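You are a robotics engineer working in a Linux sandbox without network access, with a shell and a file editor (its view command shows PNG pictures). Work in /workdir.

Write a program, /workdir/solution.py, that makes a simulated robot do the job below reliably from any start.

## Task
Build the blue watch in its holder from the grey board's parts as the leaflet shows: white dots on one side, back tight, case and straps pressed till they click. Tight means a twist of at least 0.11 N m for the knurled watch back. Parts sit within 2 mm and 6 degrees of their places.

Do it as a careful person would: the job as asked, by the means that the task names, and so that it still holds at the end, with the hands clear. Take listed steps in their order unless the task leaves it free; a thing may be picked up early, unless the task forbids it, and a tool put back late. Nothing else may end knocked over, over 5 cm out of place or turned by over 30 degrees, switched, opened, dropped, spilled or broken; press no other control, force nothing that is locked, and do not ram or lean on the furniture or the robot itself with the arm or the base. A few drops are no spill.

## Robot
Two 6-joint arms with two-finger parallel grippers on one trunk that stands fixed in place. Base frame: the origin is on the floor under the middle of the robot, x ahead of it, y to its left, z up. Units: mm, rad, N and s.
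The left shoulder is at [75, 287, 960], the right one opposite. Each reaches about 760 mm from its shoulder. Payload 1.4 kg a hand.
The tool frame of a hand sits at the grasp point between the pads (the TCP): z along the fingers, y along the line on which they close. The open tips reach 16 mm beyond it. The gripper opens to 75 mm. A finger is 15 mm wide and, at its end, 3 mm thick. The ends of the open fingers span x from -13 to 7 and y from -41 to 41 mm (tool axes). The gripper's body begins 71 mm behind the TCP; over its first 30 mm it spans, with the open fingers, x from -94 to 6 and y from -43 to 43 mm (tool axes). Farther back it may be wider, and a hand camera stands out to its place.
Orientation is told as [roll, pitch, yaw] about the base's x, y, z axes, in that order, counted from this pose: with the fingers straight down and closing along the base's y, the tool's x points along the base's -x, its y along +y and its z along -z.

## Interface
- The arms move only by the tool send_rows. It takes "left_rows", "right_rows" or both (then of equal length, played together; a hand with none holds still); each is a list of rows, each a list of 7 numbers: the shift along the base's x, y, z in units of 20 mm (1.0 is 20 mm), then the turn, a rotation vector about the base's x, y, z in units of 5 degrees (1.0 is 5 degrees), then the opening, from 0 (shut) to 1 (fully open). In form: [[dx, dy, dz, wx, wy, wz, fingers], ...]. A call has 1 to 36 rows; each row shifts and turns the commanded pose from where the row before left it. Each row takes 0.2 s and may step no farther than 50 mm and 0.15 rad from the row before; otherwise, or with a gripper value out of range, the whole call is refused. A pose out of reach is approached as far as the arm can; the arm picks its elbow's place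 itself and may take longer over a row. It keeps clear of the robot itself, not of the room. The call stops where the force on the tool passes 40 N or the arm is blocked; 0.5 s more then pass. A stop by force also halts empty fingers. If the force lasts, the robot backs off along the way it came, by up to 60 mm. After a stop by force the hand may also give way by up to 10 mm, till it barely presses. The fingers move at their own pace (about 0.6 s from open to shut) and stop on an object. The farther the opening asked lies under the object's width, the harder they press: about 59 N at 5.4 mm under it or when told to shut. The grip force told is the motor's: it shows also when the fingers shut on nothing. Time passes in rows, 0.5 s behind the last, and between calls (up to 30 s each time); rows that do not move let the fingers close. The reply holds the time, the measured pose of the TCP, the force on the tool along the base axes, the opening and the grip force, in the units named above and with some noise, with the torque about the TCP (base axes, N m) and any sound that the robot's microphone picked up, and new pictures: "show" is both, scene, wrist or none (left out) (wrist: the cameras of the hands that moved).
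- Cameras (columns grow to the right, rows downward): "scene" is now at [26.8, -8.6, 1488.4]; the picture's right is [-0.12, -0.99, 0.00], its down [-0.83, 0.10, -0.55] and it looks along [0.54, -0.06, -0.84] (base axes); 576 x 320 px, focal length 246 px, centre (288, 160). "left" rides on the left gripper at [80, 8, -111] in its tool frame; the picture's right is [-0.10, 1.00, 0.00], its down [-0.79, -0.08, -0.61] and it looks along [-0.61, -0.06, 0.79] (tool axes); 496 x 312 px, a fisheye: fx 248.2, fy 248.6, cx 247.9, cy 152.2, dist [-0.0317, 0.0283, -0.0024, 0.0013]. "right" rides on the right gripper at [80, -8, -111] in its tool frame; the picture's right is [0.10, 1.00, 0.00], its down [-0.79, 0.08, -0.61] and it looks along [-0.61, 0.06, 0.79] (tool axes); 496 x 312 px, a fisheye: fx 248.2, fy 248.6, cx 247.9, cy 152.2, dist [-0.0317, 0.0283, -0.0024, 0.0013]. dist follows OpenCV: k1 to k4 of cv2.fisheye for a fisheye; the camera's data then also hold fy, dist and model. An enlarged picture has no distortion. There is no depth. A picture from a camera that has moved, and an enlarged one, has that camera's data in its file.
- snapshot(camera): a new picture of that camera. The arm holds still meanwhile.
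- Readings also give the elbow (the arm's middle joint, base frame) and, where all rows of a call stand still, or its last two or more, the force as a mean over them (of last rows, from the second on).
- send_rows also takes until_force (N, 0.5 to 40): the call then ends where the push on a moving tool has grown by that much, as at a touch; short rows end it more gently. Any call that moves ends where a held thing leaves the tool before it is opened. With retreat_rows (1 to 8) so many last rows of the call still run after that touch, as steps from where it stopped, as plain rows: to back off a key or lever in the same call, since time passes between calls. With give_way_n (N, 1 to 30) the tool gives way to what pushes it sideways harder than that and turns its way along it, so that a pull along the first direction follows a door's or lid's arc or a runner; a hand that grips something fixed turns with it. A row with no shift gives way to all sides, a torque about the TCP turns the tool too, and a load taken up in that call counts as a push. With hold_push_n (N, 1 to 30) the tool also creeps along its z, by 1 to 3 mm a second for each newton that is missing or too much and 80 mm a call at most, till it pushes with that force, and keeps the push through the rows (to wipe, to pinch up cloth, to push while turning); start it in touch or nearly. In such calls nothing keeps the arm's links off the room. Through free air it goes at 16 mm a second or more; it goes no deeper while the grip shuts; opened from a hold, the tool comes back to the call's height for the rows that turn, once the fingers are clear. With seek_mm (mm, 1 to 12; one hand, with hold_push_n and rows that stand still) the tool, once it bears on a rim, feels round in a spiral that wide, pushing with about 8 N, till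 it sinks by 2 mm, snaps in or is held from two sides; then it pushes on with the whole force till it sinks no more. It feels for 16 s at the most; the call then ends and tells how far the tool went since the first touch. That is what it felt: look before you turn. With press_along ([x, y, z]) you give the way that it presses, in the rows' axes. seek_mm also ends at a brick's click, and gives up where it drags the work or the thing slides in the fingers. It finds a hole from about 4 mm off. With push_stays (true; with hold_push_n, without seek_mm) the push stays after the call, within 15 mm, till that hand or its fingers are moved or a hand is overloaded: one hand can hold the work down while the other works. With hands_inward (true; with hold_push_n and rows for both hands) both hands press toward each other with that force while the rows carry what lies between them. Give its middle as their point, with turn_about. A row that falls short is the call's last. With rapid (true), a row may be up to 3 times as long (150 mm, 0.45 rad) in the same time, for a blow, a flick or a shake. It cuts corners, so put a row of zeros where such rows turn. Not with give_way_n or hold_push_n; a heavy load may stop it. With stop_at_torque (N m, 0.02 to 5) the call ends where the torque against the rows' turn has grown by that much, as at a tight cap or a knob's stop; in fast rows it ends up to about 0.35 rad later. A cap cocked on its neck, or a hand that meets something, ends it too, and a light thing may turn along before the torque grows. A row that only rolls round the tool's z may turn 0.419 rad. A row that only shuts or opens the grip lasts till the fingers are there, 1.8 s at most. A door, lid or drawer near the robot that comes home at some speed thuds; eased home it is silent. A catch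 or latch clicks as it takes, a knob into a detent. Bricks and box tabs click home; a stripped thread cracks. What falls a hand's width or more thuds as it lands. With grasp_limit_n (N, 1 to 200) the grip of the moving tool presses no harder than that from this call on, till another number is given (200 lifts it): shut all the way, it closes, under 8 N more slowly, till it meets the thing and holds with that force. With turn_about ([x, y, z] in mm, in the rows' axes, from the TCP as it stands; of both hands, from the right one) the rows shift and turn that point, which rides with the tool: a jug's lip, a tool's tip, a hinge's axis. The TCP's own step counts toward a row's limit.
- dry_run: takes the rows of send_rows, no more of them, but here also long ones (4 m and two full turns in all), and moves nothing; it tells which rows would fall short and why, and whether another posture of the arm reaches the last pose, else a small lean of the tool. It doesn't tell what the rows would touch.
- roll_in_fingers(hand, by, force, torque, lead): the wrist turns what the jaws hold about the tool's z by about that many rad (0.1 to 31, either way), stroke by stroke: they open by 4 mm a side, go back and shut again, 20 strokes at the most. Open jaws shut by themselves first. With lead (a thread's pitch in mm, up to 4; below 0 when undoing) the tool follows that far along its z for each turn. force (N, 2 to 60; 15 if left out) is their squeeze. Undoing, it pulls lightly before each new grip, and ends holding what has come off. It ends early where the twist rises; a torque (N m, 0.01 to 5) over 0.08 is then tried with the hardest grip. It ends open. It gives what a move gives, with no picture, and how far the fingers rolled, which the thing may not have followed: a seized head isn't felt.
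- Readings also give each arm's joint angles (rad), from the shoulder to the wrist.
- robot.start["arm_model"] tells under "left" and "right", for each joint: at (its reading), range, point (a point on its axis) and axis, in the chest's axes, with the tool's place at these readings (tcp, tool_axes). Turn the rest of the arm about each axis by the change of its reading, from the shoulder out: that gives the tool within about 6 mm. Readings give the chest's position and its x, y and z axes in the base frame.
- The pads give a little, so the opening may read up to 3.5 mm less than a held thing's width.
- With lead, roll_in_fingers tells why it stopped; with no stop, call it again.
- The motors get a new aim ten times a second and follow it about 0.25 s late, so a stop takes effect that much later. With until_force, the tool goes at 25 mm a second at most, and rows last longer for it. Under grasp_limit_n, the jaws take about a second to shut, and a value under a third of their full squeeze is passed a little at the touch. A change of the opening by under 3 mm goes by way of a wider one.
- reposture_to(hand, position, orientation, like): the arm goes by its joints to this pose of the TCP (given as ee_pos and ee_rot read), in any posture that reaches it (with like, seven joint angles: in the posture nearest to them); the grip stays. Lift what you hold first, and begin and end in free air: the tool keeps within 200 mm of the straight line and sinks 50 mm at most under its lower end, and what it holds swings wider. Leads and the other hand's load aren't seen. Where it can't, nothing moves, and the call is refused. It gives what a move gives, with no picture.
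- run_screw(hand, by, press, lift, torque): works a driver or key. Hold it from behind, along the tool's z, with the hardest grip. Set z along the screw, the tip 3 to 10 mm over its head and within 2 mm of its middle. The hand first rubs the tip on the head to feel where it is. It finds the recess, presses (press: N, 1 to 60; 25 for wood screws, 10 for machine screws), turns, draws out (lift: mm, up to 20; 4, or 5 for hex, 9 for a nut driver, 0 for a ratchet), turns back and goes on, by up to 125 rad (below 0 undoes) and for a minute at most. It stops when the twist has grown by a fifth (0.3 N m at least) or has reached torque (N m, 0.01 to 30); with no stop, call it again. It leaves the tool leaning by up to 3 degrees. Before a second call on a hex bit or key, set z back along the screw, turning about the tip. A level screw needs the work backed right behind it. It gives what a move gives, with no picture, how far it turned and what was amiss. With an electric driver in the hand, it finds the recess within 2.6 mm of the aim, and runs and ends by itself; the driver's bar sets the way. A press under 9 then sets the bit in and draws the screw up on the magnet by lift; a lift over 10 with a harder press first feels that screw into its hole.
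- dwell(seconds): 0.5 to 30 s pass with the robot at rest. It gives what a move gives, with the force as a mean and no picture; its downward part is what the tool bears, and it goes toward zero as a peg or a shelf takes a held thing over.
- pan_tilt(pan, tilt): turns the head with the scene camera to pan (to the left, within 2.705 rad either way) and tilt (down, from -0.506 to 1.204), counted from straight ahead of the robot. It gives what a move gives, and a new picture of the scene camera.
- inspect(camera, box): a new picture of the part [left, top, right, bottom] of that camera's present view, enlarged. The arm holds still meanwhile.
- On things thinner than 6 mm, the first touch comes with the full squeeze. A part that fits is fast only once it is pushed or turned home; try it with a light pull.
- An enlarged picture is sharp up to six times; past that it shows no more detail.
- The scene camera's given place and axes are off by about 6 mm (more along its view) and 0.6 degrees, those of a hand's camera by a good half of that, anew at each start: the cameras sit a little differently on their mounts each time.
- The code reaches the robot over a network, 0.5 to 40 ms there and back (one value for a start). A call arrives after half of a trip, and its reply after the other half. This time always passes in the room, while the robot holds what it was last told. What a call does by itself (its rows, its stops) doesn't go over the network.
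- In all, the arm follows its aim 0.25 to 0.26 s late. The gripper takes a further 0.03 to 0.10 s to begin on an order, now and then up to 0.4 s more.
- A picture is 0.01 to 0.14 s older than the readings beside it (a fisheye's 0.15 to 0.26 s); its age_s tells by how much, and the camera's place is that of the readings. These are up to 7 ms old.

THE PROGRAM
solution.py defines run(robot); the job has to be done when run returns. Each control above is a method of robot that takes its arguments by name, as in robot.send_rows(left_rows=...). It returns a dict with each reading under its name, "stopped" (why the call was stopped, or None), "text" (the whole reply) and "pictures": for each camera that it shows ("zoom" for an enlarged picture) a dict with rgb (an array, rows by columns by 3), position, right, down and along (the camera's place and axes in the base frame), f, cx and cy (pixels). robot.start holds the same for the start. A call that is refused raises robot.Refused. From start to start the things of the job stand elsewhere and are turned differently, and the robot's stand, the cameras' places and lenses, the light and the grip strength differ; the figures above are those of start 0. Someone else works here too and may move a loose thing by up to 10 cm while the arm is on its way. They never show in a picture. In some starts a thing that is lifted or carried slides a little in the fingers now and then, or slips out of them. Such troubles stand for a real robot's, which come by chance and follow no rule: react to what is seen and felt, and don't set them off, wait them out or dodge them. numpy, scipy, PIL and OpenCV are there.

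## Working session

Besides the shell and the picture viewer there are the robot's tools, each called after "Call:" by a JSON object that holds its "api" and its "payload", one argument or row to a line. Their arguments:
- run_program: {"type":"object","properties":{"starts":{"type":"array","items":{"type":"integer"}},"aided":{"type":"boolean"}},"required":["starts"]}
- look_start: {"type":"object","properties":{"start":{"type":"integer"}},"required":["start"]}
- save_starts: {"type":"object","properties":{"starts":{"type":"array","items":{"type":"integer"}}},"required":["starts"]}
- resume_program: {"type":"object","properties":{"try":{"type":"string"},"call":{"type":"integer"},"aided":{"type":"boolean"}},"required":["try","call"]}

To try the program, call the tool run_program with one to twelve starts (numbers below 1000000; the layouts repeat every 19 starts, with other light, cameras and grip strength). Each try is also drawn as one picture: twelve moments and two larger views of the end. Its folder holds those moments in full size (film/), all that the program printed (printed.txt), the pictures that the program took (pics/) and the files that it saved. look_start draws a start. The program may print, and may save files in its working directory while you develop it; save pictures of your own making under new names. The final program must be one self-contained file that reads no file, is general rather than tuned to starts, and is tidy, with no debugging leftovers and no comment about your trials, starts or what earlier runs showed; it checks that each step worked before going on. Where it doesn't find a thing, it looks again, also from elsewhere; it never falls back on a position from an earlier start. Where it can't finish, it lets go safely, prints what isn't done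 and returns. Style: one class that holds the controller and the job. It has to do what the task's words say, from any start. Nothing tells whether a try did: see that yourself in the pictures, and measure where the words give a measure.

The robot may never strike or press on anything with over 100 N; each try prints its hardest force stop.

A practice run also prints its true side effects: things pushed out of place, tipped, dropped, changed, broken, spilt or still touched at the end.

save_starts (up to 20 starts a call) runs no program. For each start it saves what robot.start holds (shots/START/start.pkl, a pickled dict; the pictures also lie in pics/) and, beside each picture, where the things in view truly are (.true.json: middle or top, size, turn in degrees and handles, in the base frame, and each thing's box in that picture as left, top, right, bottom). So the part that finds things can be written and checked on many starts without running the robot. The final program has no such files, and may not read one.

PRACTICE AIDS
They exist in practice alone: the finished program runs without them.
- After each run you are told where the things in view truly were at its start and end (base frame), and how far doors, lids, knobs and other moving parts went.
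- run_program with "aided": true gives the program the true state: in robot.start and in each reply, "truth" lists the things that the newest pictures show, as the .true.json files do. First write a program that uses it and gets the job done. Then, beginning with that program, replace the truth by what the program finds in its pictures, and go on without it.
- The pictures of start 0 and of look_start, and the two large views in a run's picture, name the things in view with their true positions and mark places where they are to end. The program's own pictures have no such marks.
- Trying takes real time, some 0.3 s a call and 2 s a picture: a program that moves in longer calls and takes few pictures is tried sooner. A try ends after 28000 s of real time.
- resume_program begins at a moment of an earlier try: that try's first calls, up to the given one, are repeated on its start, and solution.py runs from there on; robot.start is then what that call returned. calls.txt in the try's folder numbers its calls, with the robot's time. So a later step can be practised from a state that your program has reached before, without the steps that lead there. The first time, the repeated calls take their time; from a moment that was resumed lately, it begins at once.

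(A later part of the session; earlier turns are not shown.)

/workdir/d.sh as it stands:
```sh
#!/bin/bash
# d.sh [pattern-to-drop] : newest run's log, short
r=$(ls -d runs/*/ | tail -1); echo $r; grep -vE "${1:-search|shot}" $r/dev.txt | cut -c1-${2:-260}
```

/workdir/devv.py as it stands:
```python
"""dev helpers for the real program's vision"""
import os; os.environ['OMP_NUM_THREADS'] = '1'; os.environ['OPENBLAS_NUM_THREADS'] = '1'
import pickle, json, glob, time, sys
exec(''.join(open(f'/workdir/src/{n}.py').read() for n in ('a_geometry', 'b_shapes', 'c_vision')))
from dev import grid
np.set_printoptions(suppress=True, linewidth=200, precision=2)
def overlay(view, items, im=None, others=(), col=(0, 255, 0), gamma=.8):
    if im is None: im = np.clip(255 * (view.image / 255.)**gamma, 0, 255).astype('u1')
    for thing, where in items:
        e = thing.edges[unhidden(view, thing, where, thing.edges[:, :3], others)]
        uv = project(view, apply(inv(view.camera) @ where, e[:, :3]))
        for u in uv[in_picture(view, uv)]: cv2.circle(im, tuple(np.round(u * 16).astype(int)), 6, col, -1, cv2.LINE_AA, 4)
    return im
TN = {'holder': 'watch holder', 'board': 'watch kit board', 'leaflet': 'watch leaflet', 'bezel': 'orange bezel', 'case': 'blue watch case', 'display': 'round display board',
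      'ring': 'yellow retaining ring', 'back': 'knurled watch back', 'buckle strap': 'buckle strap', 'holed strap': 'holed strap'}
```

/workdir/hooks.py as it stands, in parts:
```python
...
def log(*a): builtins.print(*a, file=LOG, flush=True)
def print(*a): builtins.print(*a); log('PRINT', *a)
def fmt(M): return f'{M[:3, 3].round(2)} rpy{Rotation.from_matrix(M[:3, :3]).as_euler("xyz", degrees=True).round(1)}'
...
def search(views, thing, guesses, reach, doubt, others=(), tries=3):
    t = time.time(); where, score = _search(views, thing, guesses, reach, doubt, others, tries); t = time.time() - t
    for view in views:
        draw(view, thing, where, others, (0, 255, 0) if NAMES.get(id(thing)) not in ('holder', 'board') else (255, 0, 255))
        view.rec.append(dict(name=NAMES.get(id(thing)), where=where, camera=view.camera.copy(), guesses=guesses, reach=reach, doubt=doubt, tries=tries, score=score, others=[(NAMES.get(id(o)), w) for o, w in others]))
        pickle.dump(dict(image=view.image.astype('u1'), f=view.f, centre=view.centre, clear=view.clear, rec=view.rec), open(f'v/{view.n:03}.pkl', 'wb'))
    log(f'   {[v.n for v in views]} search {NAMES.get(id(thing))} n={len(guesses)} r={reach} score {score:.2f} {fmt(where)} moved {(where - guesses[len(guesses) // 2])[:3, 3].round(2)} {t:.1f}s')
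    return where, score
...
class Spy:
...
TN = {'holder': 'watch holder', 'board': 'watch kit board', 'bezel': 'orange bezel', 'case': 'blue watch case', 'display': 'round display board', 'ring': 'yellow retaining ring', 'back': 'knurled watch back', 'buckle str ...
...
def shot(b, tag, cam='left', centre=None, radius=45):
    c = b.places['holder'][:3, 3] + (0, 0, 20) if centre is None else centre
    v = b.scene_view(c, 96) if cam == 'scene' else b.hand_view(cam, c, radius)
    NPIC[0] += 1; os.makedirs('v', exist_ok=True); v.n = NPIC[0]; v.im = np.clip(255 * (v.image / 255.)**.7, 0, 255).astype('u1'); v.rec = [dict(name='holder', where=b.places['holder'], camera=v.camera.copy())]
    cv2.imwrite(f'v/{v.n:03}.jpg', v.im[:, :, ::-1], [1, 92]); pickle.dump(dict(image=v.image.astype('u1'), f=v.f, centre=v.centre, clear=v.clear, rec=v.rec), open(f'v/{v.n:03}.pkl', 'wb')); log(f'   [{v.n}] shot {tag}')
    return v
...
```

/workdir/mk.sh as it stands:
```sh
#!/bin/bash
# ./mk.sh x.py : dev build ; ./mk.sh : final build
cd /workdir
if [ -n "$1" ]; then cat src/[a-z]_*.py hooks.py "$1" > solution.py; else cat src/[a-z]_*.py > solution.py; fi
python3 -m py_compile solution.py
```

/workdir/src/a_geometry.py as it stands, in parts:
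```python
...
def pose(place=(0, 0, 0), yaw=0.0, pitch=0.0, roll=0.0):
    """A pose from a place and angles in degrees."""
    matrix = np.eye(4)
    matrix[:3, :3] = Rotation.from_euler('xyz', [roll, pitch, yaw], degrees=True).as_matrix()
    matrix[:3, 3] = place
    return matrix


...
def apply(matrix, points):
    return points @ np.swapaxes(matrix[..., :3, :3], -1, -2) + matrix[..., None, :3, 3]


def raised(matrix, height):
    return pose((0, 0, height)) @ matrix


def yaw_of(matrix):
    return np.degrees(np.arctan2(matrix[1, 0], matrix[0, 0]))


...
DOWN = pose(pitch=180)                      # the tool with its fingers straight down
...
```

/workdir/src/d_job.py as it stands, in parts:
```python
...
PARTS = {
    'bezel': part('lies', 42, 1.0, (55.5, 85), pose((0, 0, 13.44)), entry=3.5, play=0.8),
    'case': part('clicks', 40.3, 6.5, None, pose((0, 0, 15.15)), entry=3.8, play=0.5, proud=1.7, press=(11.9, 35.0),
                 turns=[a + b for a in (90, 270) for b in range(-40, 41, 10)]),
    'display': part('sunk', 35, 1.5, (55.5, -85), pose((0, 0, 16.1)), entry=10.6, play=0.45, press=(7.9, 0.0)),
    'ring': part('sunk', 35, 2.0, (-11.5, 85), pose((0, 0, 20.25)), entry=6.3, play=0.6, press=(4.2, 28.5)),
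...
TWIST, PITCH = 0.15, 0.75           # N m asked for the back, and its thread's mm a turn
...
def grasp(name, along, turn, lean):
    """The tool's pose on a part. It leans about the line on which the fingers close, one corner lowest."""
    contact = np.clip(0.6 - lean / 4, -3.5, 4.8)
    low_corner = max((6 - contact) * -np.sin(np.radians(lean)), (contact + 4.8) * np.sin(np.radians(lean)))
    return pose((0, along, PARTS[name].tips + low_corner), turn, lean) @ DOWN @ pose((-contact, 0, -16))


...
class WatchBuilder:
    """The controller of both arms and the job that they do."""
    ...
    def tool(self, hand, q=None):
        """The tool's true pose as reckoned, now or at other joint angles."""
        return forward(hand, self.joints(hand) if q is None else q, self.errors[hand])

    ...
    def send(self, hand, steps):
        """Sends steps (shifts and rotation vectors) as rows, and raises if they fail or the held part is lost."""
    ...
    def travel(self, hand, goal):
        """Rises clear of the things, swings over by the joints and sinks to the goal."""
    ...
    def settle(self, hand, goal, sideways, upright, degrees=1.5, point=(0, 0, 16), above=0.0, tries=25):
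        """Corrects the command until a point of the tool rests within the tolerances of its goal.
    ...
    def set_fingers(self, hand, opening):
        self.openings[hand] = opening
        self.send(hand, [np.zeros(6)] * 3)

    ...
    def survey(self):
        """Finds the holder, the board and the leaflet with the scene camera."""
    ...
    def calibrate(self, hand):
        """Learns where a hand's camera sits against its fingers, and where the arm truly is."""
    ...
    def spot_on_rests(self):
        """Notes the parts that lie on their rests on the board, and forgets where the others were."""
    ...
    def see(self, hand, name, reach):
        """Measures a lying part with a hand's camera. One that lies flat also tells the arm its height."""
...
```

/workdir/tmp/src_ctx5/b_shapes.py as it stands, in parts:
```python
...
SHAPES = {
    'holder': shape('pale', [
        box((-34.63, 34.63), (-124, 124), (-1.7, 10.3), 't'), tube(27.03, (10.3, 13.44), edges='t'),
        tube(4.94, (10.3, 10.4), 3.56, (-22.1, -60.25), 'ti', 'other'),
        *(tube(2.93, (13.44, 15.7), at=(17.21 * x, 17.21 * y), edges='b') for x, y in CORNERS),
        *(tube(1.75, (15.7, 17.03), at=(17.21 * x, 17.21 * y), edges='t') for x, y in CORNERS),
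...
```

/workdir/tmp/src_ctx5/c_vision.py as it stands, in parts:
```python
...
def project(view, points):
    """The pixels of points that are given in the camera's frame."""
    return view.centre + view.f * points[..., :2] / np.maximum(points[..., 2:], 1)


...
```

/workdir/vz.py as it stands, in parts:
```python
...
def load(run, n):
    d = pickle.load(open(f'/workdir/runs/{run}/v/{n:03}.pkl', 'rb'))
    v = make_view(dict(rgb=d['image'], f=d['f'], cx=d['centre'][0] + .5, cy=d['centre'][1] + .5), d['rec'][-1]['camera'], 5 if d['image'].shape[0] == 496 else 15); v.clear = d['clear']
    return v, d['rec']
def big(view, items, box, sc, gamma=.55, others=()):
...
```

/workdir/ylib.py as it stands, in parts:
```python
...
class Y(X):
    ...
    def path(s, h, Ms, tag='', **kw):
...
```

```bash
cd /workdir; ./d.sh 'search|shot|plan|settle|fingers' 200 | awk '!/seen/ || /\[.*\[.*\[.*\[/' | head -150
```

```text
runs/035_start1/
survey @call 0 t=0.0
calibrate left @call 6 t=10.8
  errors [-6.72 -5.86  5.13  0.87 -3.75  4.22] mount [  78.84    6.92 -108.02]
calibrate right @call 12 t=36.5
  errors [ -0.82 -11.75  -0.82  -1.4    1.93  -0.51] mount [  73.39   -5.72 -106.67]
spot case @call 19 t=53.6
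take right bezel @call 20 t=53.6
  held [ 4.63  0.   17.1 ] rpy[-160.1    0.3   90. ] w 40.8 53.3 tool [506.86 -38.26 863.11] rpy[ -0.2 -20.2   1.6] true (62, [511.0, -33.0, 847.0], -88.0, 1)
put_down @call 62 t=111.7
  release [338.32  40.7  782.5 ] rpy[  0.7  -0.9 120.1] F 2.6
  moved in release [ 1.  -2.6  0.2 -0.5 -0.1  0.2]
take left bezel @call 77 t=140.8
  held [ 0.46  0.   16.68] rpy[179.4   0.1  90. ] w 40.8 53.4 tool [343.04  38.24 860.47] rpy[ -0.1   0.6 -14.7] true (97, [345.0, 40.0, 846.0], -56.0, 0)
drop_in bezel @call 97 t=174.1
  release [405.89 155.46 800.26] rpy[-0.9  0.2  1.1] F -1.2
  moved in release [ 0.3  0.1  0.2  0.1  0.1 -0.3]
examine bezel @call 110 t=190.0
  RESULT True [ 0.   0.6  0.7  0.2  0.  -0. ] true (124, [410.0, 160.0, 798.0], -131.0, 0)
take right case @call 128 t=222.1
  held [ 0.51  0.   21.83] rpy[180.   -0.2 130.4] w 39.2 53.5 tool [ 404.74 -398.38  861.83] rpy[-0.  -0.4 19.5] true (146, [406.0, -384.0, 845.0], -21.0, 0)
put_down @call 146 t=250.4
  release [337.4   40.05 785.29] rpy[ 0.8  0.6 -0. ] F 3.5
  moved in release [-0.4 -1.1 -3.3 -0.3  0.5 -0. ]
take left case @call 162 t=280.9
  held [ 0.7   0.   21.79] rpy[-179.9   -0.3   90.4] w 39.2 53.2 tool [342.72  34.03 859.  ] rpy[  0.1  -0.2 -88.7] true (181, [343.0, 36.0, 843.0], -90.0, 0)
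drop_in case @call 181 t=311.4
  release [405.83 154.51 803.86] rpy[ 0.3 -0.1  0.2] F 0.2
  moved in release [-0.5  0.3 -1.5  0.1  0.3  0. ]
examine case @call 190 t=322.8
  RESULT True [ 0.  -0.   1.3  0.2 -0.2  0. ] true (203, [410.0, 160.0, 804.0], -90.0, 0)
press case 1.7 28.0 @call 203 t=340.2
  call 218 send_rows t=359.3 stopped: None {'heard': 'snap'} [-1.4, 0.5, -0.5]
  clicked True F [-0.3, 0.3, 2.1] tip [ 0.32 -0.36 13.25] rpy[ -0.4   0.5 -90.7]
take right display @call 225 t=373.8
  held [ 0.64  0.   17.76] rpy[-179.7   -0.1 -105.1] w 33.6 53.2 tool [ 513.9  -212.06  862.24] rpy[-0.4  0.2 75.6] true (242, [516.0, -203.0, 848.0], -96.0, 0)
put_down @call 242 t=403.0
  release [337.92  41.41 783.27] rpy[ 0.1 -0.3 75.1] F 4.0
  moved in release [ 0.8  1.  -0.6  0.3 -0.3  0. ]
take left display @call 258 t=434.7
  held [ 0.18  0.   17.78] rpy[180.   -0.6  90.1] w 33.4 52.7 tool [342.41  33.96 860.08] rpy[  0.8   0.2 -16.1] true (278, [345.0, 38.0, 846.0], -16.0, 0)
drop_in display @call 278 t=466.4
  release [405.65 155.3  811.37] rpy[-0.  -0.5  1.8] F -1.0
  moved in release [0.  0.5 0.1 0.  0.1 0.1]
examine display @call 303 t=494.0
  RESULT False [-0.5 -0.1  0.4  0.5 -0.   5.8] true (316, [409.0, 160.0, 802.0], -83.0, 0)
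nudge display @call 316 t=511.6
press display 0.5194643476840108 7.0 @call 316 t=511.6
  clicked False F [-1.9, 0.7, 6.7] tip [ 0.84 -0.44  9.07] rpy[ -0.8   1.1 -90.2]
  clicked False F [-1.8, 1.8, 6.6] tip [ 0.86 -0.44  9.21] rpy[ -1.2   1.9 -90. ]
examine display @call 352 t=551.3
  RESULT False [-0.5 -0.1  0.5  0.4 -0.1  5.6] true (364, [409.0, 160.0, 802.0], -83.0, 0)
nudge display @call 364 t=567.8
press display 0.5343017180213158 7.0 @call 364 t=567.8
  clicked False F [-2.0, 0.8, 7.6] tip [ 0.97 -0.26  9.11] rpy[ -0.2   1.3 -90.4]
  clicked False F [-1.5, 2.2, 7.4] tip [ 0.97 -0.3   9.13] rpy[ -0.3   2.2 -90.4]
examine display @call 395 t=602.5
  RESULT False [-0.3 -0.3  0.4  0.4 -0.1  5.6] true (408, [410.0, 159.0, 802.0], -83.0, 0)
nudge display @call 408 t=619.9
press display 0.4740599783025747 7.0 @call 408 t=619.9
  clicked False F [-1.5, 0.8, 7.2] tip [ 1.35 -0.47  9.06] rpy[ -1.1   1.1 -90.4]
  clicked False F [-1.9, 0.6, 7.1] tip [ 1.36 -0.52  8.95] rpy[ -1.3   2.2 -90.3]
examine display @call 432 t=647.4
  RESULT False [-0.3 -0.3  0.4  0.3 -0.   5.7] true (444, [410.0, 159.0, 802.0], -83.0, 0)
nudge display @call 444 t=663.8
press display 0.4419108730070085 7.0 @call 444 t=663.8
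  clicked False F [-0.7, 0.1, 6.9] tip [ 2.08 -1.16  9.16] rpy[  0.3   0.9 -89.5]
  clicked False F [-0.8, 1.3, 5.5] tip [ 2.08 -1.19  9.05] rpy[  0.1   1.8 -89.6]
examine display @call 468 t=691.5
  RESULT False [-0.3 -0.3  0.4  0.3 -0.   5.7] true (480, [410.0, 159.0, 802.0], -83.0, 0)
nudge display @call 480 t=707.7
press display 0.4251963114871836 7.0 @call 480 t=707.7
  clicked False F [-2.2, -0.2, 7.8] tip [-0.55 -0.28  9.14] rpy[ -1.    1.4 -90.1]
  clicked False F [-1.6, 0.3, 6.6] tip [-0.56 -0.25  9.44] rpy[ -1.1   1.9 -90.1]
examine display @call 511 t=742.1
  RESULT False [-0.5 -0.2  0.4  0.3 -0.1  5.8] true (526, [410.0, 159.0, 802.0], -83.0, 0)
nudge display @call 526 t=761.0
press display 0.4394843590315314 7.0 @call 526 t=761.0
  clicked False F [-1.5, -0.4, 7.5] tip [0.57 0.3  9.08] rpy[ -0.8   1.4 -90. ]
  clicked False F [-1.5, 1.2, 5.0] tip [0.55 0.3  9.22] rpy[ -0.8   2.1 -89.9]
PRINT Looking again, since the display does not go home.
survey @call 558 t=796.4
calibrate left @call 566 t=807.7
  errors [-6.44 -6.21  4.86  0.92 -3.78  4.31] mount [  78.78    6.94 -107.94]
calibrate right @call 572 t=832.3
  errors [ -0.78 -12.34  -0.7   -1.42   2.    -0.55] mount [  73.29   -5.74 -106.43]
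examine display @call 578 t=848.9
  RESULT False [-0.3 -0.3  0.4  0.3  0.   5.6] true (589, [410.0, 159.0, 802.0], -83.0, 0)
nudge display @call 589 t=867.1
press display 0.47446434075243127 7.0 @call 589 t=867.1
  clicked False F [-1.9, 0.3, 7.9] tip [ 0.25 -0.67  9.21] rpy[ -0.7   1.  -89.9]
  clicked False F [-2.1, 0.7, 6.7] tip [ 0.25 -0.62  9.53] rpy[ -1.2   1.6 -89.9]
examine display @call 614 t=895.3
  RESULT False [-0.3 -0.3  0.4  0.3  0.   5.7] true (626, [410.0, 159.0, 802.0], -83.0, 0)
nudge display @call 626 t=912.0
press display 0.4648261954348694 7.0 @call 626 t=912.0
  clicked False F [-1.4, -1.0, 8.0] tip [ 1.98 -0.25  9.09] rpy[ -0.7   0.9 -90.8]
  clicked False F [-0.9, 1.3, 8.0] tip [ 2.   -0.29  9.09] rpy[ -1.2   2.1 -90.8]
examine display @call 657 t=946.8
  RESULT False [-0.3 -0.3  0.4  0.3 -0.   5.6] true (670, [410.0, 159.0, 802.0], -83.0, 0)
nudge display @call 670 t=964.0
press display 0.5076495606862662 7.0 @call 670 t=964.0
  clicked False F [-2.2, 0.0, 7.7] tip [ 0.63 -0.56  9.2 ] rpy[ -0.6   0.5 -90.2]
  clicked False F [-2.7, 0.6, 6.4] tip [ 0.65 -0.54  9.26] rpy[ -1.1   1.5 -90.2]
examine display @call 694 t=991.2
  RESULT False [-0.2 -0.3  0.4  0.4 -0.   5.4] true (706, [410.0, 159.0, 802.0], -83.0, 0)
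nudge display @call 706 t=1007.6
press display 0.4681852145961859 7.0 @call 706 t=1007.6
  clicked False F [-1.6, -0.7, 8.0] tip [ 0.85 -0.44  9.15] rpy[ -1.    1.1 -89.8]
  clicked False F [-1.9, 0.9, 6.9] tip [ 0.86 -0.48  9.18] rpy[ -1.    2.1 -89.8]
examine display @call 733 t=1038.0
  RESULT False [-0.2 -0.3  0.4  0.3  0.   5.5] true (745, [410.0, 159.0, 802.0], -83.0, 0)
nudge display @call 745 t=1054.4
press display 0.4630600476342087 7.0 @call 745 t=1054.4
  clicked False F [-1.2, -0.2, 7.0] tip [ 1.05 -0.99  9.2 ] rpy[ -0.9   0.8 -90.2]
  clicked False F [-2.2, 1.4, 7.1] tip [ 1.09 -1.02  9.14] rpy[ -1.8   1.8 -90.2]
examine display @call 768 t=1081.9
  RESULT False [ 0.1 -0.3  0.4  0.4 -0.1  5.3] true (785, [411.0, 159.0, 802.0], -83.0, 0)
nudge display @call 785 t=1102.9
press display 0.4645813557629291 7.0 @call 785 t=1102.9
  clicked False F [-1.4, 0.1, 7.9] tip [ 0.88 -0.32  9.21] rpy[ -0.6   1.4 -89.7]
  clicked False F [-2.3, 0.6, 7.3] tip [ 0.88 -0.34  9.26] rpy[ -0.6   2.4 -89.6]
PRINT Looking again, since the display does not go home.
survey @call 813 t=1133.5
calibrate left @call 820 t=1144.1
  errors [-6.84 -6.43  5.29  0.9  -3.84  4.27] mount [  78.63    6.95 -107.71]
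calibrate right @call 825 t=1167.3
  errors [ -0.84 -12.68  -0.48  -1.42   1.93  -0.62] mount [  73.29   -5.76 -106.38]
examine display @call 832 t=1184.5
  RESULT False [ 0.  -0.3  0.4  0.5  0.   5.5] true (842, [410.0, 159.0, 802.0], -83.0, 0)
nudge display @call 842 t=1201.6
press display 0.49618005741300525 7.0 @call 842 t=1201.6
  clicked False F [0.2, 0.0, 7.1] tip [ 1.72 -0.74  9.37] rpy[ -0.2   0.9 -90. ]
  clicked False F [-1.5, 2.2, 7.5] tip [ 1.75 -0.74  9.45] rpy[ -0.6   1.9 -89.9]
examine display @call 868 t=1230.7
  RESULT False [ 0.  -0.3  0.4  0.4  0.   5.3] true (881, [410.0, 159.0, 802.0], -83.0, 0)
nudge display @call 881 t=1247.8
press display 0.4946768068927137 7.0 @call 881 t=1247.8
  clicked False F [-1.3, 0.6, 8.0] tip [0.6  0.1  9.43] rpy[ -0.9   1.2 -91.2]
  clicked False F [-1.8, 1.1, 7.4] tip [0.62 0.06 9.4 ] rpy[ -1.5   2.4 -91.2]
examine display @call 917 t=1286.9
  RESULT False [ 0.2 -0.4  0.4  0.4 -0.   5.3] true (930, [411.0, 159.0, 802.0], -84.0, 0)
nudge display @call 930 t=1304.5
press display 0.45290708624293813 7.0 @call 930 t=1304.5
  clicked False F [-1.9, -0.8, 7.5] tip [ 2.77 -0.71 10.49] rpy[  0.1   0.4 -89.7]
  clicked False F [-2.2, 2.0, 7.9] tip [ 2.74 -0.75 10.43] rpy[ -0.3   1.2 -89.6]
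examine display @call 963 t=1342.1
  RESULT False [ 0.2 -0.3  0.4  0.4 -0.   5.2] true (976, [411.0, 159.0, 802.0], -84.0, 0)
nudge display @call 976 t=1359.2
press display 0.5052540464452344 7.0 @call 976 t=1359.2
```

```bash
cd /workdir && ./d.sh 'search|shot|plan|settle|fingers' 200 | awk '!/seen/ || /\[.*\[.*\[.*\[/' | awk '/take . *ring|take left ring|take right ring/{p=1} {a[NR]=$0} p&&!d{for(i=NR-8;i<NR;i++)print a[i]; d=1} p' | cut -c1-330; grep -A45 'drop_in display' runs/035_start1/dev.txt | grep -v 'search holder' | cut -c1-200 | head -40
```

```text
examine display @call 1304 t=1768.7
  RESULT False [-0.3 -0.3  0.4  0.3  0.   5.5] true (1317, [410.0, 159.0, 802.0], -83.0, 0)
nudge display @call 1317 t=1786.2
press display 0.4543787776029894 7.0 @call 1317 t=1786.2
  clicked False F [-1.4, -0.7, 7.3] tip [-0.23 -0.36  8.95] rpy[ -1.    1.1 -90.2]
  clicked False F [-1.7, 1.4, 5.9] tip [-0.22 -0.33  9.25] rpy[ -1.6   1.7 -90.2]
examine display @call 1339 t=1814.0
  RESULT True [-0.  -0.3  0.4  0.3 -0.1  5. ] true (1352, [410.0, 159.0, 802.0], -84.0, 0)
take left ring @call 1352 t=1831.7
  held [ 5.03  0.   17.95] rpy[-160.1   -0.9   90. ] w 33.4 52.5 tool [441.4  -38.21 861.84] rpy[  0.7 -19.9 -58.8] true (1377, [444.0, -38.0, 845.0], -95.0, 0)
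drop_in ring @call 1377 t=1865.8
  release [405.94 154.01 810.98] rpy[ 0.5 -0.2  0.8] F 1.4
  moved in release [-0.8  0.5 -1.2 -0.3  0.1  0. ]
examine ring @call 1387 t=1879.6
  RESULT True [-0.1  0.3  0.1  0.1  0.1 -0. ] true (1401, [410.0, 159.0, 804.0], -126.0, 0)
take left back @call 1401 t=1898.3
  held [ 5.66  0.   18.39] rpy[-155.    -1.4   90. ] w 40.6 52.8 tool [ 444.98 -111.74  866.6 ] rpy[  1.4 -25.7 -43.9] true (1423, [444.0, -109.0, 850.0], -88.0, 1)
drop_in back @call 1423 t=1937.9
  release [405.88 153.85 810.85] rpy[-0.5  0.7  1.8] F -1.4
  moved in release [-0.  -0.7 -0.2  0.1 -0.  -0.1]
examine back @call 1438 t=1957.0
  RESULT True [ 0.1 -0.1  1.  -0.1 -0.2 -0. ] true (1450, [410.0, 159.0, 811.0], -132.0, 0)
screw @call 1450 t=1973.7
take right buckle strap @call 1525 t=2208.0
  held [-31.84   0.    20.06] rpy[175.2  -0.5 -90. ] w 18.0 53.0 tool [ 445.79 -203.15  860.9 ] rpy[-0.6 -4.7 91.3] true (1541, [447.0, -196.0, 846.0], -89.0, 2)
put_down @call 1541 t=2235.5
  release [340.11  98.29 784.86] rpy[ 0.1 -1.4  0. ] F 3.1
  moved in release [ 3.2  0.7  0.7  0.2 -0.8  0.5]
take left buckle strap @call 1561 t=2270.5
  held [ 3.28  0.   16.21] rpy[179.9  -0.1  89.6] w 18.6 53.2 tool [344.97  91.57 859.91] rpy[  0.    0.2 -89.8] true (1578, [348.0, 65.0, 846.0], -89.0, 1)
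drop_in buckle strap @call 1578 t=2299.8
  release [404.54 121.64 809.68] rpy[ 0.1  0.2 -1.2] F -0.3
  moved in release [-0.1  0.2 -0.   0.1 -0.1  0. ]
examine buckle strap @call 1617 t=2339.6
  RESULT True [-0.3  0.1  1.3  0.4  0.1 -1.8] true (1629, [408.0, 93.0, 807.0], -92.0, 0)
press buckle strap 1.4 28.0 @call 1629 t=2356.2
  call 1643 send_rows t=2376.2 stopped: None {'heard': 'snap'} [-1.2, 1.1, 3.6]
  clicked True F [-1.2, 0.3, 3.7] tip [ 0.97 -2.97  6.13] rpy[ -1.   -0.2 -89.5]
take right holed strap @call 1652 t=2392.8
  held [-38.4    0.    29.06] rpy[164.9   0.  -90.2] w 17.9 53.0 tool [ 392.89 -152.55  857.39] rpy[  0.4 -14.9  91.1] true (1675, [394.0, -150.0, 842.0], 91.0, 5)
put_down @call 1675 t=2426.6
  release [340.39 168.03 787.18] rpy[ 0.4 -0.9 -0.1] F 4.3
  moved in release [-0.9  0.6  0.4  0.1 -0.1  0. ]
take left holed strap @call 1692 t=2460.3
  held [-2.24  0.   18.38] rpy[179.5  -0.4 -89.8] w 19.0 53.1 tool [345.18 156.28 860.64] rpy[ 3.5 -1.9 90.3] true (1724, [348.0, 121.0, 847.0], 89.0, 0)
drop_in holed strap @call 1724 t=2504.0
  release [406.54 184.26 810.25] rpy[  -1.2   -0.3 -179.8] F -1.0
  moved in release [ 0.1  0.2  0.   0.  -0.   0. ]
examine holed strap @call 1752 t=2538.1
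  RESULT True [-0.   0.9  1.1 -0.5 -0.   0.7] true (1764, [411.0, 238.0, 806.0], -90.0, 1)
press holed strap 1.4 28.0 @call 1764 t=2554.5
  call 1781 send_rows t=2577.9 stopped: None {'heard': 'snap'} [-2.1, -0.3, 3.7]
  clicked True F [-0.5, -0.9, 4.6] tip [-2.24 -1.52  8.43] rpy[ 0.3  1.1 90. ]
withdraw @call 1786 t=2582.6
PRINT The watch is built.
TORQUE 0.15 (1804, [410.0, 159.0, 810.0], 46.0, 0) (1804, [410.0, 159.0, 803.0], -91.0, 0) (1804, [410.0, 160.0, 793.0], -90.0, 0)
t: 2633.2
left_ee_pos: [415.2, 162.5, 825.5]
left_ee_rot: [-0.054, -0.007, -1.848]
left_wrist_force: [-0.9, -0.6, -0.2]
left_mean force: [-0.17, -0.1, 0.0]
left_ft_torque: [0.0, 0.0, -0.02]
left_width: 62.8
left_grasp_force: 0.0
left_joint angles: [0.475, 0.616, 0.0, 1.644, 0.934, 1.553, -1.374]
left_elbow: [215.0, 221.3, 1175.5]
right_ee_pos: [219.6, -517.3, 979.4]
right_ee_rot: [0.016, -0.204, -0.693]
right_wrist_force: [0.5, -0.7, 0.4]
right_mean force: [-0.02, -0.08, -0.39]
right_ft_torque: [0.0, 0.03, 0.02]
right_width: 28.5
right_grasp_force: 0.0
right_joint angles: [-0.939, -0.03, 0.0, 
TORQUE 0.2 (1822, [410.0, 160.0, 810.0], 48.0, 0) (1822, [410.0, 160.0, 803.0], -90.0, 0) (1822, [410.0, 160.0, 793.0], -90.0, 0)
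t: 2672.6
left_ee_pos: [415.2, 161.0, 824.6]
left_ee_rot: [-0.047, -0.007, -1.885]
left_wrist_force: [-1.8, 0.6, -0.3]
left_mean force: [-1.21, 0.68, 0.04]
left_ft_torque: [-0.04, -0.02, 0.0]
left_width: 61.8
left_grasp_force: 0.1
left_joint angles: [0.48, 0.609, 0.0, 1.658, 0.92, 1.555, -1.405]
left_elbow: [212.0, 222.4, 1175.7]
right_ee_pos: [219.5, -517.3, 979.5]
right_ee_rot: [0.016, -0.206, -0.693]
right_wrist_force: [0.3, -0.3, 1.2]
right_mean force: [-0.02, -0.29, -0.14]
right_ft_torque: [0.0, 0.0, -0.03]
right_width: 28.5
right_grasp_force: 0.1
right_joint angles: [-0.939, -0.03, 0.0, 
TORQUE 0.25 (1833, [410.0, 160.0, 810.0], 48.0, 0) (1833, [410.0, 160.0, 803.0], -89.0, 0) (1833, [410.0, 160.0, 793.0], -90.0, 0)
t: 2705.2
left_ee_pos: [415.3, 161.7, 824.3]
left_ee_rot: [-0.058, -0.011, -1.904]
left_wrist_force: [-1.1, 0.2, -0.7]
left_mean force: [-0.08, 0.03, -0.16]
left_ft_torque: [0.0, 0.03, -0.03]
left_width: 62.0
left_grasp_force: 0.0
left_joint angles: [0.476, 0.614, 0.0, 1.653, 0.93, 1.552, -1.428]
left_elbow: [213.4, 221.9, 1176.9]
right_ee_pos: [219.4, -517.2, 979.6]
right_ee_rot: [0.016, -0.206, -0.693]
right_wrist_force: [-0.5, 0.2, 0.1]
right_mean force: [0.3, 0.01, -0.28]
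right_ft_torque: [0.03, -0.03, -0.02]
right_width: 28.5
right_grasp_force: 0.0
right_joint angles: [-0.939, -0.03, 0.0,
TORQUE 0.3 (1866, [410.0, 160.0, 810.0], 48.0, 0) (1866, [410.0, 160.0, 803.0], -89.0, 0) (1866, [410.0, 160.0, 793.0], -90.0, 0)
t: 2794.6
left_ee_pos: [415.1, 160.1, 822.4]
left_ee_rot: [-0.065, -0.019, -1.869]
left_wrist_force: [-1.6, -0.1, -0.6]
left_mean force: [-0.03, 0.32, -0.29]
left_ft_torque: [-0.03, 0.01, -0.01]
left_width: 74.4
left_grasp_force: 0.0
left_joint angles: [0.475, 0.628, 0.0, 1.635, 0.937, 1.539, -1.396]
left_elbow: [216.4, 219.1, 1175.0]
right_ee_pos: [219.0, -516.9, 979.7]
right_ee_rot: [0.014, -0.206, -0.693]
right_wrist_force: [0.1, 0.0, 0.0]
right_mean force: [-0.26, 0.2, 0.04]
right_ft_torque: [0.01, -0.01, -0.01]
right_width: 28.5
right_grasp_force: 0.1
right_joint angles: [-0.939, -0.031, 
TORQUE 0.4 (1886, [410.0, 160.0, 810.0], 47.0, 0) (1886, [410.0, 160.0, 803.0], -91.0, 0) (1886, [410.0, 160.0, 793.0], -90.0, 0)
t: 2835.9
left_ee_pos: [416.7, 163.5, 820.2]
left_ee_rot: [-0.066, 0.002, -1.538]
left_wrist_force: [1.1, -0.3, 0.1]
left_mean force: [0.53, 0.04, 0.17]
left_ft_torque: [0.0, 0.01, 0.01]
left_width: 75.0
left_grasp_force: 0.0
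left_joint angles: [0.456, 0.681, 0.0, 1.56, 0.96, 1.541, -1.084]
left_elbow: [227.4, 216.2, 1166.5]
right_ee_pos: [218.9, -516.9, 979.8]
right_ee_rot: [0.014, -0.206, -0.693]
right_wrist_force: [-0.4, -1.0, 0.8]
right_mean force: [0.04, -0.29, -0.09]
right_ft_torque: [-0.02, 0.01, 0.03]
right_width: 28.5
right_grasp_force: 0.1
right_joint angles: [-0.939, -0.031, 0.0, 1.
END (1890, [410.0, 160.0, 810.0], 47.0, 0) (1890, [410.0, 160.0, 803.0], -90.0, 0) (1890, [410.0, 160.0, 793.0], -90.0, 0)
drop_in display @call 278 t=466.4
   [35] search display n=1 r=2.5 score 1.69 [404.14 154.32 826.83] rpy[ 0.9 -0.8  0.2] moved [0.02 1.1  0.4 ] 0.1s
  seen [-1.57 -0.7  28.76  0.88 -0.8  -0.25] case [-0.31  0.18  0.03] rpy[0.  0.  0.1]
  settle True in 2: miss [-0.28  0.55  0.02 -0.13 -0.03 -0.09] F 0.3
   [36] search display n=1 r=2.5 score 1.74 [406.41 155.55 810.93] rpy[ 0.2 -0.2  0.6] moved [0.07 0.18 0.35] 0.1s
  seen [ 0.77  0.49 12.88  0.15 -0.21  0.21] case [-0.37  0.22  0.01] rpy[ 0.  0. -0.]
  settle False in 12: miss [ 0.63 -0.38  1.21  0.05 -0.03 -1.06] F -0.3
   [37] search display n=1 r=2.5 score 1.74 [404.86 155.62 809.79] rpy[0.  0.3 1.4] moved [-0.02  0.02  0.08] 0.1s
  seen [-0.75  0.45 11.71  0.01  0.24  1.02] case [-0.4   0.31  0.04] rpy[-0.  0. -0.]
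  settle True in 2: miss [-0.02  0.09  0.31  0.11  0.01 -1.18] F -1.0
   [38] search display n=1 r=2.5 score 1.74 [405.65 155.3  811.37] rpy[-0.  -0.5  1.8] moved [0.09 0.09 0.14] 0.1s
  seen [ 0.04  0.17 13.31 -0.04 -0.54  1.44] case [-0.4   0.29  0.02] rpy[ 0.  0. -0.]
  release [405.65 155.3  811.37] rpy[-0.  -0.5  1.8] F -1.0
  moved in release [0.  0.5 0.1 0.  0.1 0.1]
examine display @call 303 t=494.0
  seen  case [-0.26  0.23 -0.02] rpy[-0.  -0.1 -0.2]
  seen  case [-0.34  0.08  0.01] rpy[0. 0. 0.]
   [39, 40] search display n=2 r=1.5 score 1.81 [405.22 154.85 798.48] rpy[ 0.5 -0.   6.2] moved [-0.46 -0.07  0.43] 0.2s
   [39, 40] search display n=27 r=8 score 1.81 [405.23 154.86 798.48] rpy[ 0.7 -0.   6.7] moved [-0.45 -0.05 -4.57] 2.6s
  RESULT False [-0.5 -0.1  0.4  0.5 -0.   5.8] true (316, [409.0, 160.0, 802.0], -83.0, 0)
nudge display @call 316 t=511.6
press display 0.5194643476840108 7.0 @call 316 t=511.6
  seen  case [-0.21  0.12  0.02] rpy[0.  0.  0.1]
  settle True in 11: miss [-1.15  0.37 -3.28 -0.35 -0.29 -0.01] F -0.9
  seen  case [-0.23  0.08  0.05] rpy[0.  0.  0.1]
  settle True in 3: miss [-0.71  0.46 -3.14 -0.28 -0.45 -0.02] F -0.5
  seen  case [-0.17  0.24  0.01] rpy[0.  0.  0.2]
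  clicked False F [-1.9, 0.7, 6.7] tip [ 0.84 -0.44  9.07] rpy[ -0.8   1.1 -90.2]
  seen  case [-0.2   0.24  0.05] rpy[0.  0.  0.1]
  clicked False F [-1.8, 1.8, 6.6] tip [ 0.86 -0.44  9.21] rpy[ -1.2   1.9 -90. ]
examine display @call 352 t=551.3
  seen  case [-0.29 -0.03 -0.02] rpy[-0.  -0.1 -0.1]
  seen  case [-0.36 -0.2  -0.01] rpy[0.  0.  0.1]
   [45, 46] search display n=2 r=1.5 score 1.83 [405.17 154.54 798.49] rpy[ 0.4 -0.1  6.1] moved [-0.49 -0.09  0.46] 0.2s
```

```bash
cd /workdir && grep 'roll_in' runs/035_start1/dev.txt | cut -c1-330; ls runs/035_start1/v/*.jpg | wc -l; ls -l --time-style=full-iso runs/035_start1/v/*.jpg | awk '{print $7,$9}' | sed -n '1p;10p;20p;30p;39p;100p;200p;$p'; grep -n 'examine ring' -A12 runs/035_start1/dev.txt | cut -c1-150;  grep -n 'drop_in back' -A12 runs/035_start1/dev.txt | cut -c1-150; grep -E 'RESULT|TORQUE|END' runs/030_start2/dev.txt | cut -c1-200; nproc; uptime
```

```text
  call 1477 roll_in_fingers t=2030.5 stopped: None {'fingers rolled': '3.002', 'strokes': '3'} [1.3, -0.1, 0.0]
  call 1489 roll_in_fingers t=2083.1 stopped: None {'fingers rolled': '3.002', 'strokes': '4'} [-1.2, -0.5, -0.5]
  call 1499 roll_in_fingers t=2134.5 stopped: None {'fingers rolled': '3.002', 'strokes': '4'} [-0.3, 0.7, -1.1]
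  call 1513 roll_in_fingers t=2174.9 stopped: the twist at the wrist rose to the torque asked for {'fingers rolled': '1.047', 'strokes': '2'} [-0.7, 0.8, 0.4]
  call 1521 roll_in_fingers t=2196.1 stopped: the twist at the wrist rose to the torque asked for {'fingers rolled': '0.017', 'strokes': '2'} [0.3, 0.0, 0.0]
  call 1805 roll_in_fingers t=2633.2 stopped: the twist at the wrist rose to the torque asked for {'fingers rolled': '0.157', 'strokes': '2'} [-0.9, -0.6, -0.2]
  call 1823 roll_in_fingers t=2672.6 stopped: the twist at the wrist rose to the torque asked for {'fingers rolled': '0.157', 'strokes': '2'} [-1.8, 0.6, -0.3]
  call 1834 roll_in_fingers t=2705.2 stopped: the twist at the wrist rose to the torque asked for {'fingers rolled': '0.209', 'strokes': '2'} [-1.1, 0.2, -0.7]
  call 1867 roll_in_fingers t=2794.6 stopped: the twist at the wrist rose to the torque asked for {'fingers rolled': '0.838', 'strokes': '4'} [-1.6, -0.1, -0.6]
  call 1887 roll_in_fingers t=2835.9 stopped: None {'fingers rolled': '0.995', 'strokes': '2'} [1.1, -0.3, 0.1]
251
23:51:17.671248011 runs/035_start1/v/001.jpg
23:52:44.995040039 runs/035_start1/v/010.jpg
23:54:42.854952758 runs/035_start1/v/020.jpg
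23:56:33.386601464 runs/035_start1/v/030.jpg
23:58:40.184384852 runs/035_start1/v/039.jpg
00:07:34.809279335 runs/035_start1/v/100.jpg
00:22:55.916951720 runs/035_start1/v/200.jpg
00:37:19.902636559 runs/035_start1/v/251.jpg
749:examine ring @call 1387 t=1879.6
750-   [201] search holder n=3 r=12 score 1.73 [405.17 155.4  785.19] rpy[1.1 0.4 0.3] moved [-0.88  0.56  3.27] 0.9s
751-  seen  case [-0.08 -0.96 -0.06] rpy[-0.  -0.1  0.4]
752-   [202] search holder n=3 r=12 score 2.30 [407.17 154.93 780.46] rpy[-1.  -0.9  0. ] moved [ 1.11  0.09 -1.46] 1.0s
753-  seen  case [-0.15 -1.02  0.04] rpy[0.  0.  0.5]
754-   [201, 202] search ring n=2 r=1.5 score 1.58 [405.77 154.07 802.29] rpy[0.1 0.1 0.9] moved [-0.14  0.27  0.09] 0.3s
755-   [201, 202] search ring n=27 r=8 score 1.58 [405.77 154.07 802.31] rpy[0.2 0.2 0.9] moved [-0.15  0.28 -4.9 ] 3.5s
756-  RESULT True [-0.1  0.3  0.1  0.1  0.1 -0. ] true (1401, [410.0, 159.0, 804.0], -126.0, 0)
757-  plan left 6.3
758-  plan right 6.4
759-take left back @call 1401 t=1898.3
760-  plan left 6.3
761-   [203] search back n=7 r=25 score 1.62 [ 446.51 -116.62  794.02] rpy[-0.6 -0.4  1.5] moved [ 3.67 -0.17 -0.32] 0.8s
769:drop_in back @call 1423 t=1937.9
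770-   [205] search holder n=3 r=15 score 1.85 [405.42 153.47 779.98] rpy[-0.2  0.9  0.8] moved [-0.63 -1.36 -1.94] 1.0s
771-   [205] search back n=1 r=2.5 score 1.56 [403.8  156.41 824.57] rpy[-0.2 -1.6  0.5] moved [-0.06  0.51  0.56] 0.0s
772-  seen [-2.19  2.52 17.97 -0.19 -1.66 -0.49] case [-0.07 -0.93 -0.03] rpy[0.  0.  0.5]
773-  settle True in 3: miss [ 1.18  0.17  0.81  0.42 -0.51  0.32] F 0.6
774-   [206] search holder n=1 r=5 score 2.17 [405.99 154.68 782.34] rpy[-0.1  0.1  0.5] moved [-0.06 -0.16  0.43] 0.7s
775-   [206] search back n=1 r=2.5 score 1.57 [404.84 154.13 810.17] rpy[-0.3  0.4  0.5] moved [-0.    0.29  0.22] 0.1s
776-  seen [-1.16  0.3   3.54 -0.31  0.41 -0.31] case [-0.06 -0.98  0.01] rpy[0.  0.  0.5]
777-  settle True in 2: miss [-0.2  -0.03  0.66  0.36 -0.31 -0.63] F -0.3
778-   [207] search holder n=1 r=5 score 2.16 [406.12 154.55 781.84] rpy[ 0.1 -0.1  0.3] moved [ 0.07 -0.29 -0.07] 0.7s
779-   [207] search back n=1 r=2.5 score 1.57 [406.18 154.32 810.68] rpy[-0.4  0.5  1.6] moved [-0.01  0.12  0.04] 0.1s
780-  seen [ 0.21  0.46  4.07 -0.4   0.51  0.68] case [-0.08 -0.95 -0.01] rpy[ 0.  -0.   0.5]
781-  settle True in 2: miss [ 0.14 -0.09 -0.08  0.56 -0.68 -0.91] F -1.4
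  RESULT True [ 0.  -0.2  0.7  0.1  0.2 -0. ] true (66, [410.0, 160.0, 798.0], -135.0, 0)
  RESULT True [-0.   0.   1.1  0.2 -0.2  0. ] true (168, [410.0, 160.0, 804.0], -90.0, 0)
  RESULT True [ 0.2  0.3  0.5  0.3 -0.6 -4.1] true (304, [411.0, 160.0, 802.0], -94.0, 0)
  RESULT True [-0.  -0.   0.2  0.   0.1 -0. ] true (338, [410.0, 160.0, 804.0], -30.0, 0)
  RESULT True [ 0.1 -0.1  1.  -0.2 -0.3 -0. ] true (382, [410.0, 160.0, 811.0], -137.0, 0)
  RESULT True [-0.3  0.1  1.6  0.8 -0.5  1.5] true (552, [411.0, 93.0, 807.0], -89.0, 0)
2
 00:41:17 up  5:31,  0 users,  load average: 0.12, 0.10, 0.14
```

View /workdir/runs/035_start1/film.png

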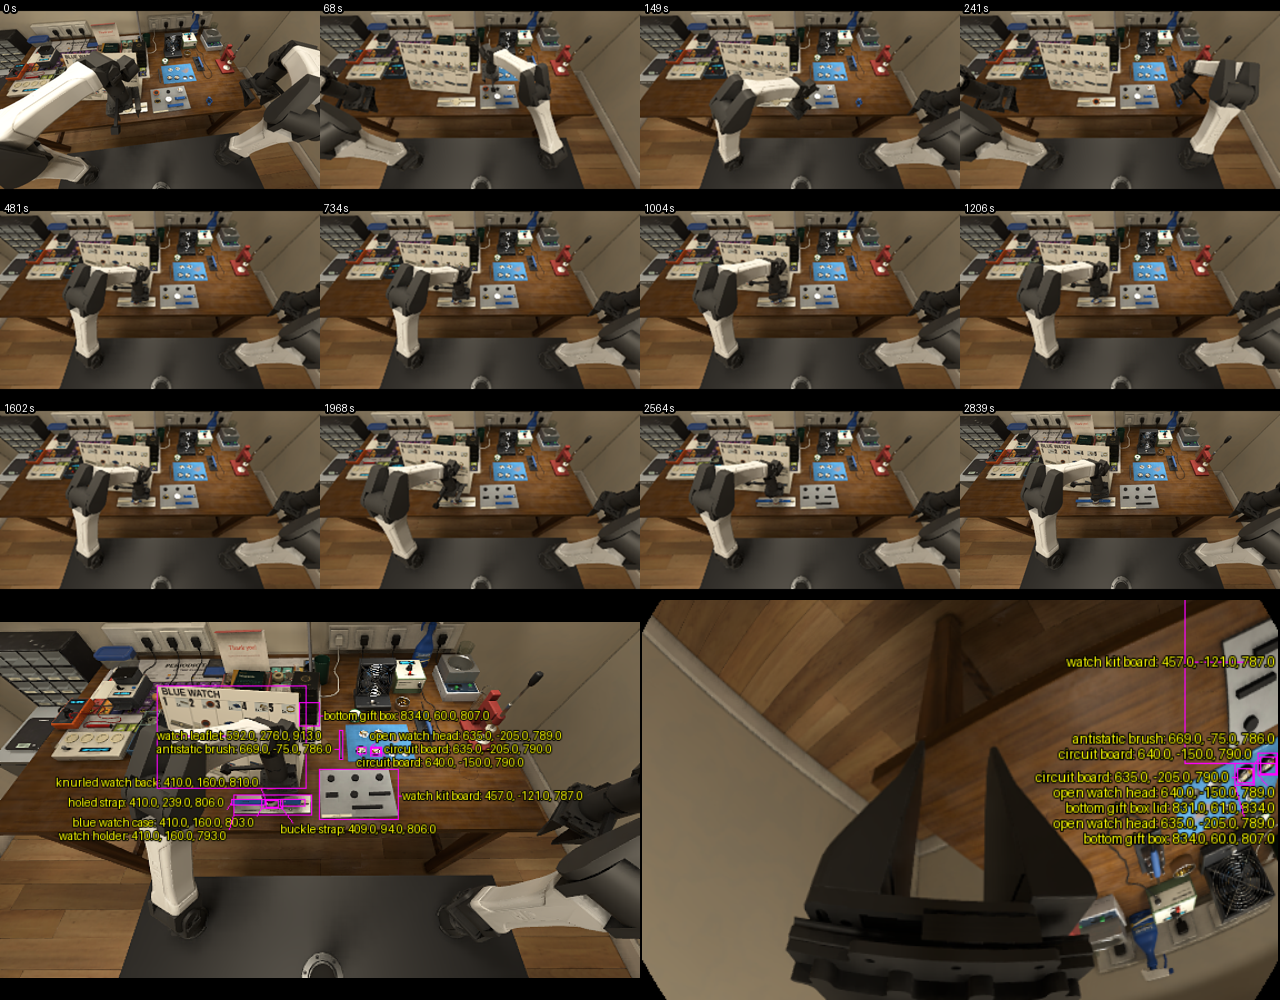

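```bash
cd /workdir
cat > tmp/t14.py <<'E'
import sys; sys.path.insert(0,'/workdir')
from vz import *
run='035_start1'; ims=[]
for n in (39,40,193,194,198,199,200,201,202,205):
    v,rec=load(run,n); h=[r for r in rec if r['name']=='holder']
    if not h: continue
    H=h[-1]['where']; v.camera=h[-1]['camera']
    w,s=search([v],SHAPES['display'],[H@pose((0,0,16.5),y) for y in (0,6,12)],1.5,(1,1,1,1,1,3),[(SHAPES['case'],H@pose((0,0,15.15)))])
    d=inv(H)@w; print(n,[r['name'] for r in rec],d[:3,3],round(yaw_of(d),1),round(s,2))
    if n in(40,202):
        c=project(v,apply(inv(v.camera)@w,np.array([[0,0,5.]])))[0].astype(int); ims.append(big(v,[(SHAPES['display'],w)],(c[0]-110,c[1]-110,c[0]+110,c[1]+110),3))
cv2.imwrite('/tmp/m.png',np.hstack(ims)[:,:,::-1])
E
python3 tmp/t14.py
```

```text
39 ['holder', 'display', 'display'] [-0.56 -0.06 16.26] 5.6 2.07
40 ['holder', 'display', 'display'] [-0.74  0.02 16.67] 6.4 1.58
193 ['holder'] [-0.42 -1.39 16.09] 5.8 1.73
194 ['holder'] [-0.51 -1.38 16.37] 5.9 1.82
199 ['holder', 'ring'] [ 0.04 -1.19 16.75] 5.6 1.34
200 ['holder', 'ring'] [-0.36 -2.04 16.78] 1.1 1.18
201 ['holder', 'ring', 'ring'] [-0.96 -1.43 16.52] 2.4 1.76
202 ['holder', 'ring', 'ring'] [-0.03 -1.38 16.62] 6.3 1.52
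205 ['holder', 'back'] [-0.03 -1.53 16.51] 5.6 1.4
```

View /tmp/m.png

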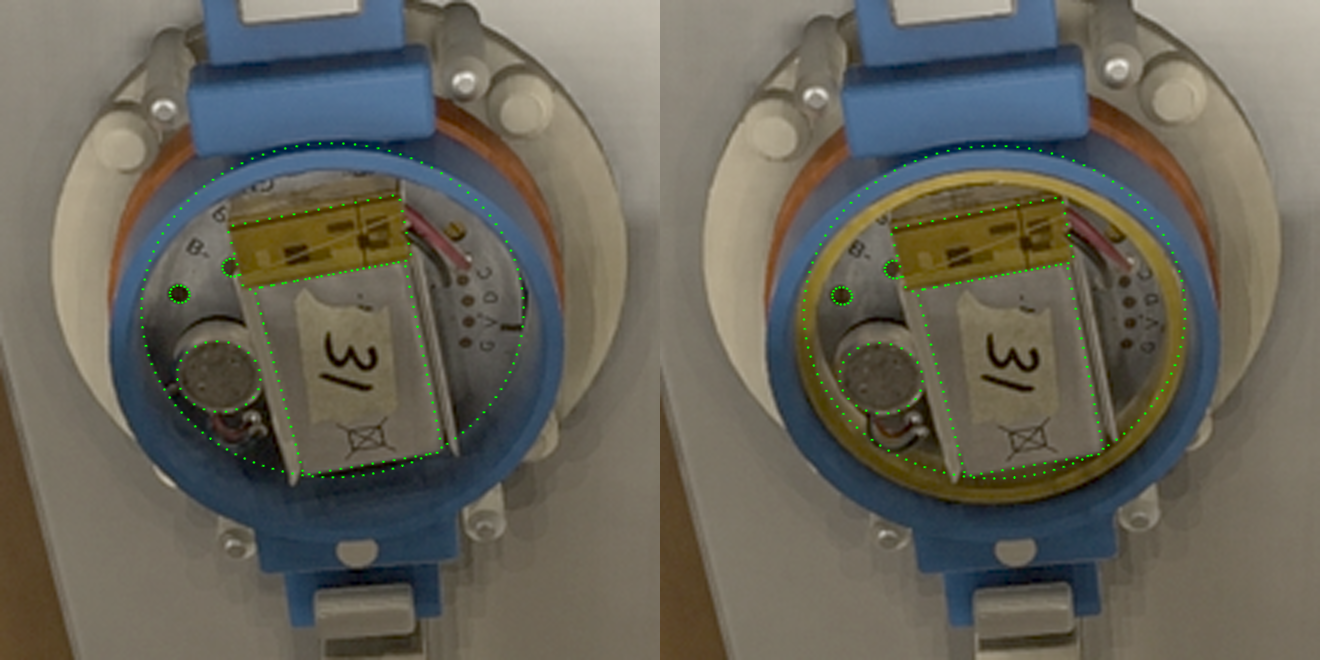

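```bash
cd /workdir && cat > x8.py <<'E'

def run(robot):
    b = WatchBuilder(Spy(robot)); b.survey(); b.calibrate('right'); b.spot_on_rests(); h = 'right'
    for turn, along, tips in ((-90, 0, 5.3), (-90, 9, 5.3), (90, -10, 5.3), (0, 0, 5.3), (45, 0, 5.3), (-90, 0, 6.8)):
        PARTS['display'].tips = tips; tool = grasp('display', along, turn, 0); b.openings[h] = 42.
        b.travel(h, raised(b.places['display'] @ tool, 12)); b.see(h, 'display', 14); b.settle(h, raised(b.places['display'] @ tool, 4), 1, 1.5); b.see(h, 'display', 5)
        b.settle(h, b.places['display'] @ tool, .8, .5); before = inv(b.places['display']) @ b.tool(h) @ pose((.6, 0, 16)) @ DOWN
        b.set_fingers(h, 0.); b.send(h, [np.zeros(6)] * 2); w = b.reply[h + '_width']; shot(b, 'grip', h, b.places['display'][:3, 3], 32)
        log('PROBE', turn, along, tips, 'width', w, fmt(before), TRUTH.get(TN['display']))
        b.set_fingers(h, 42.)
E
./mk.sh x8.py
```

```text
(no output)
```

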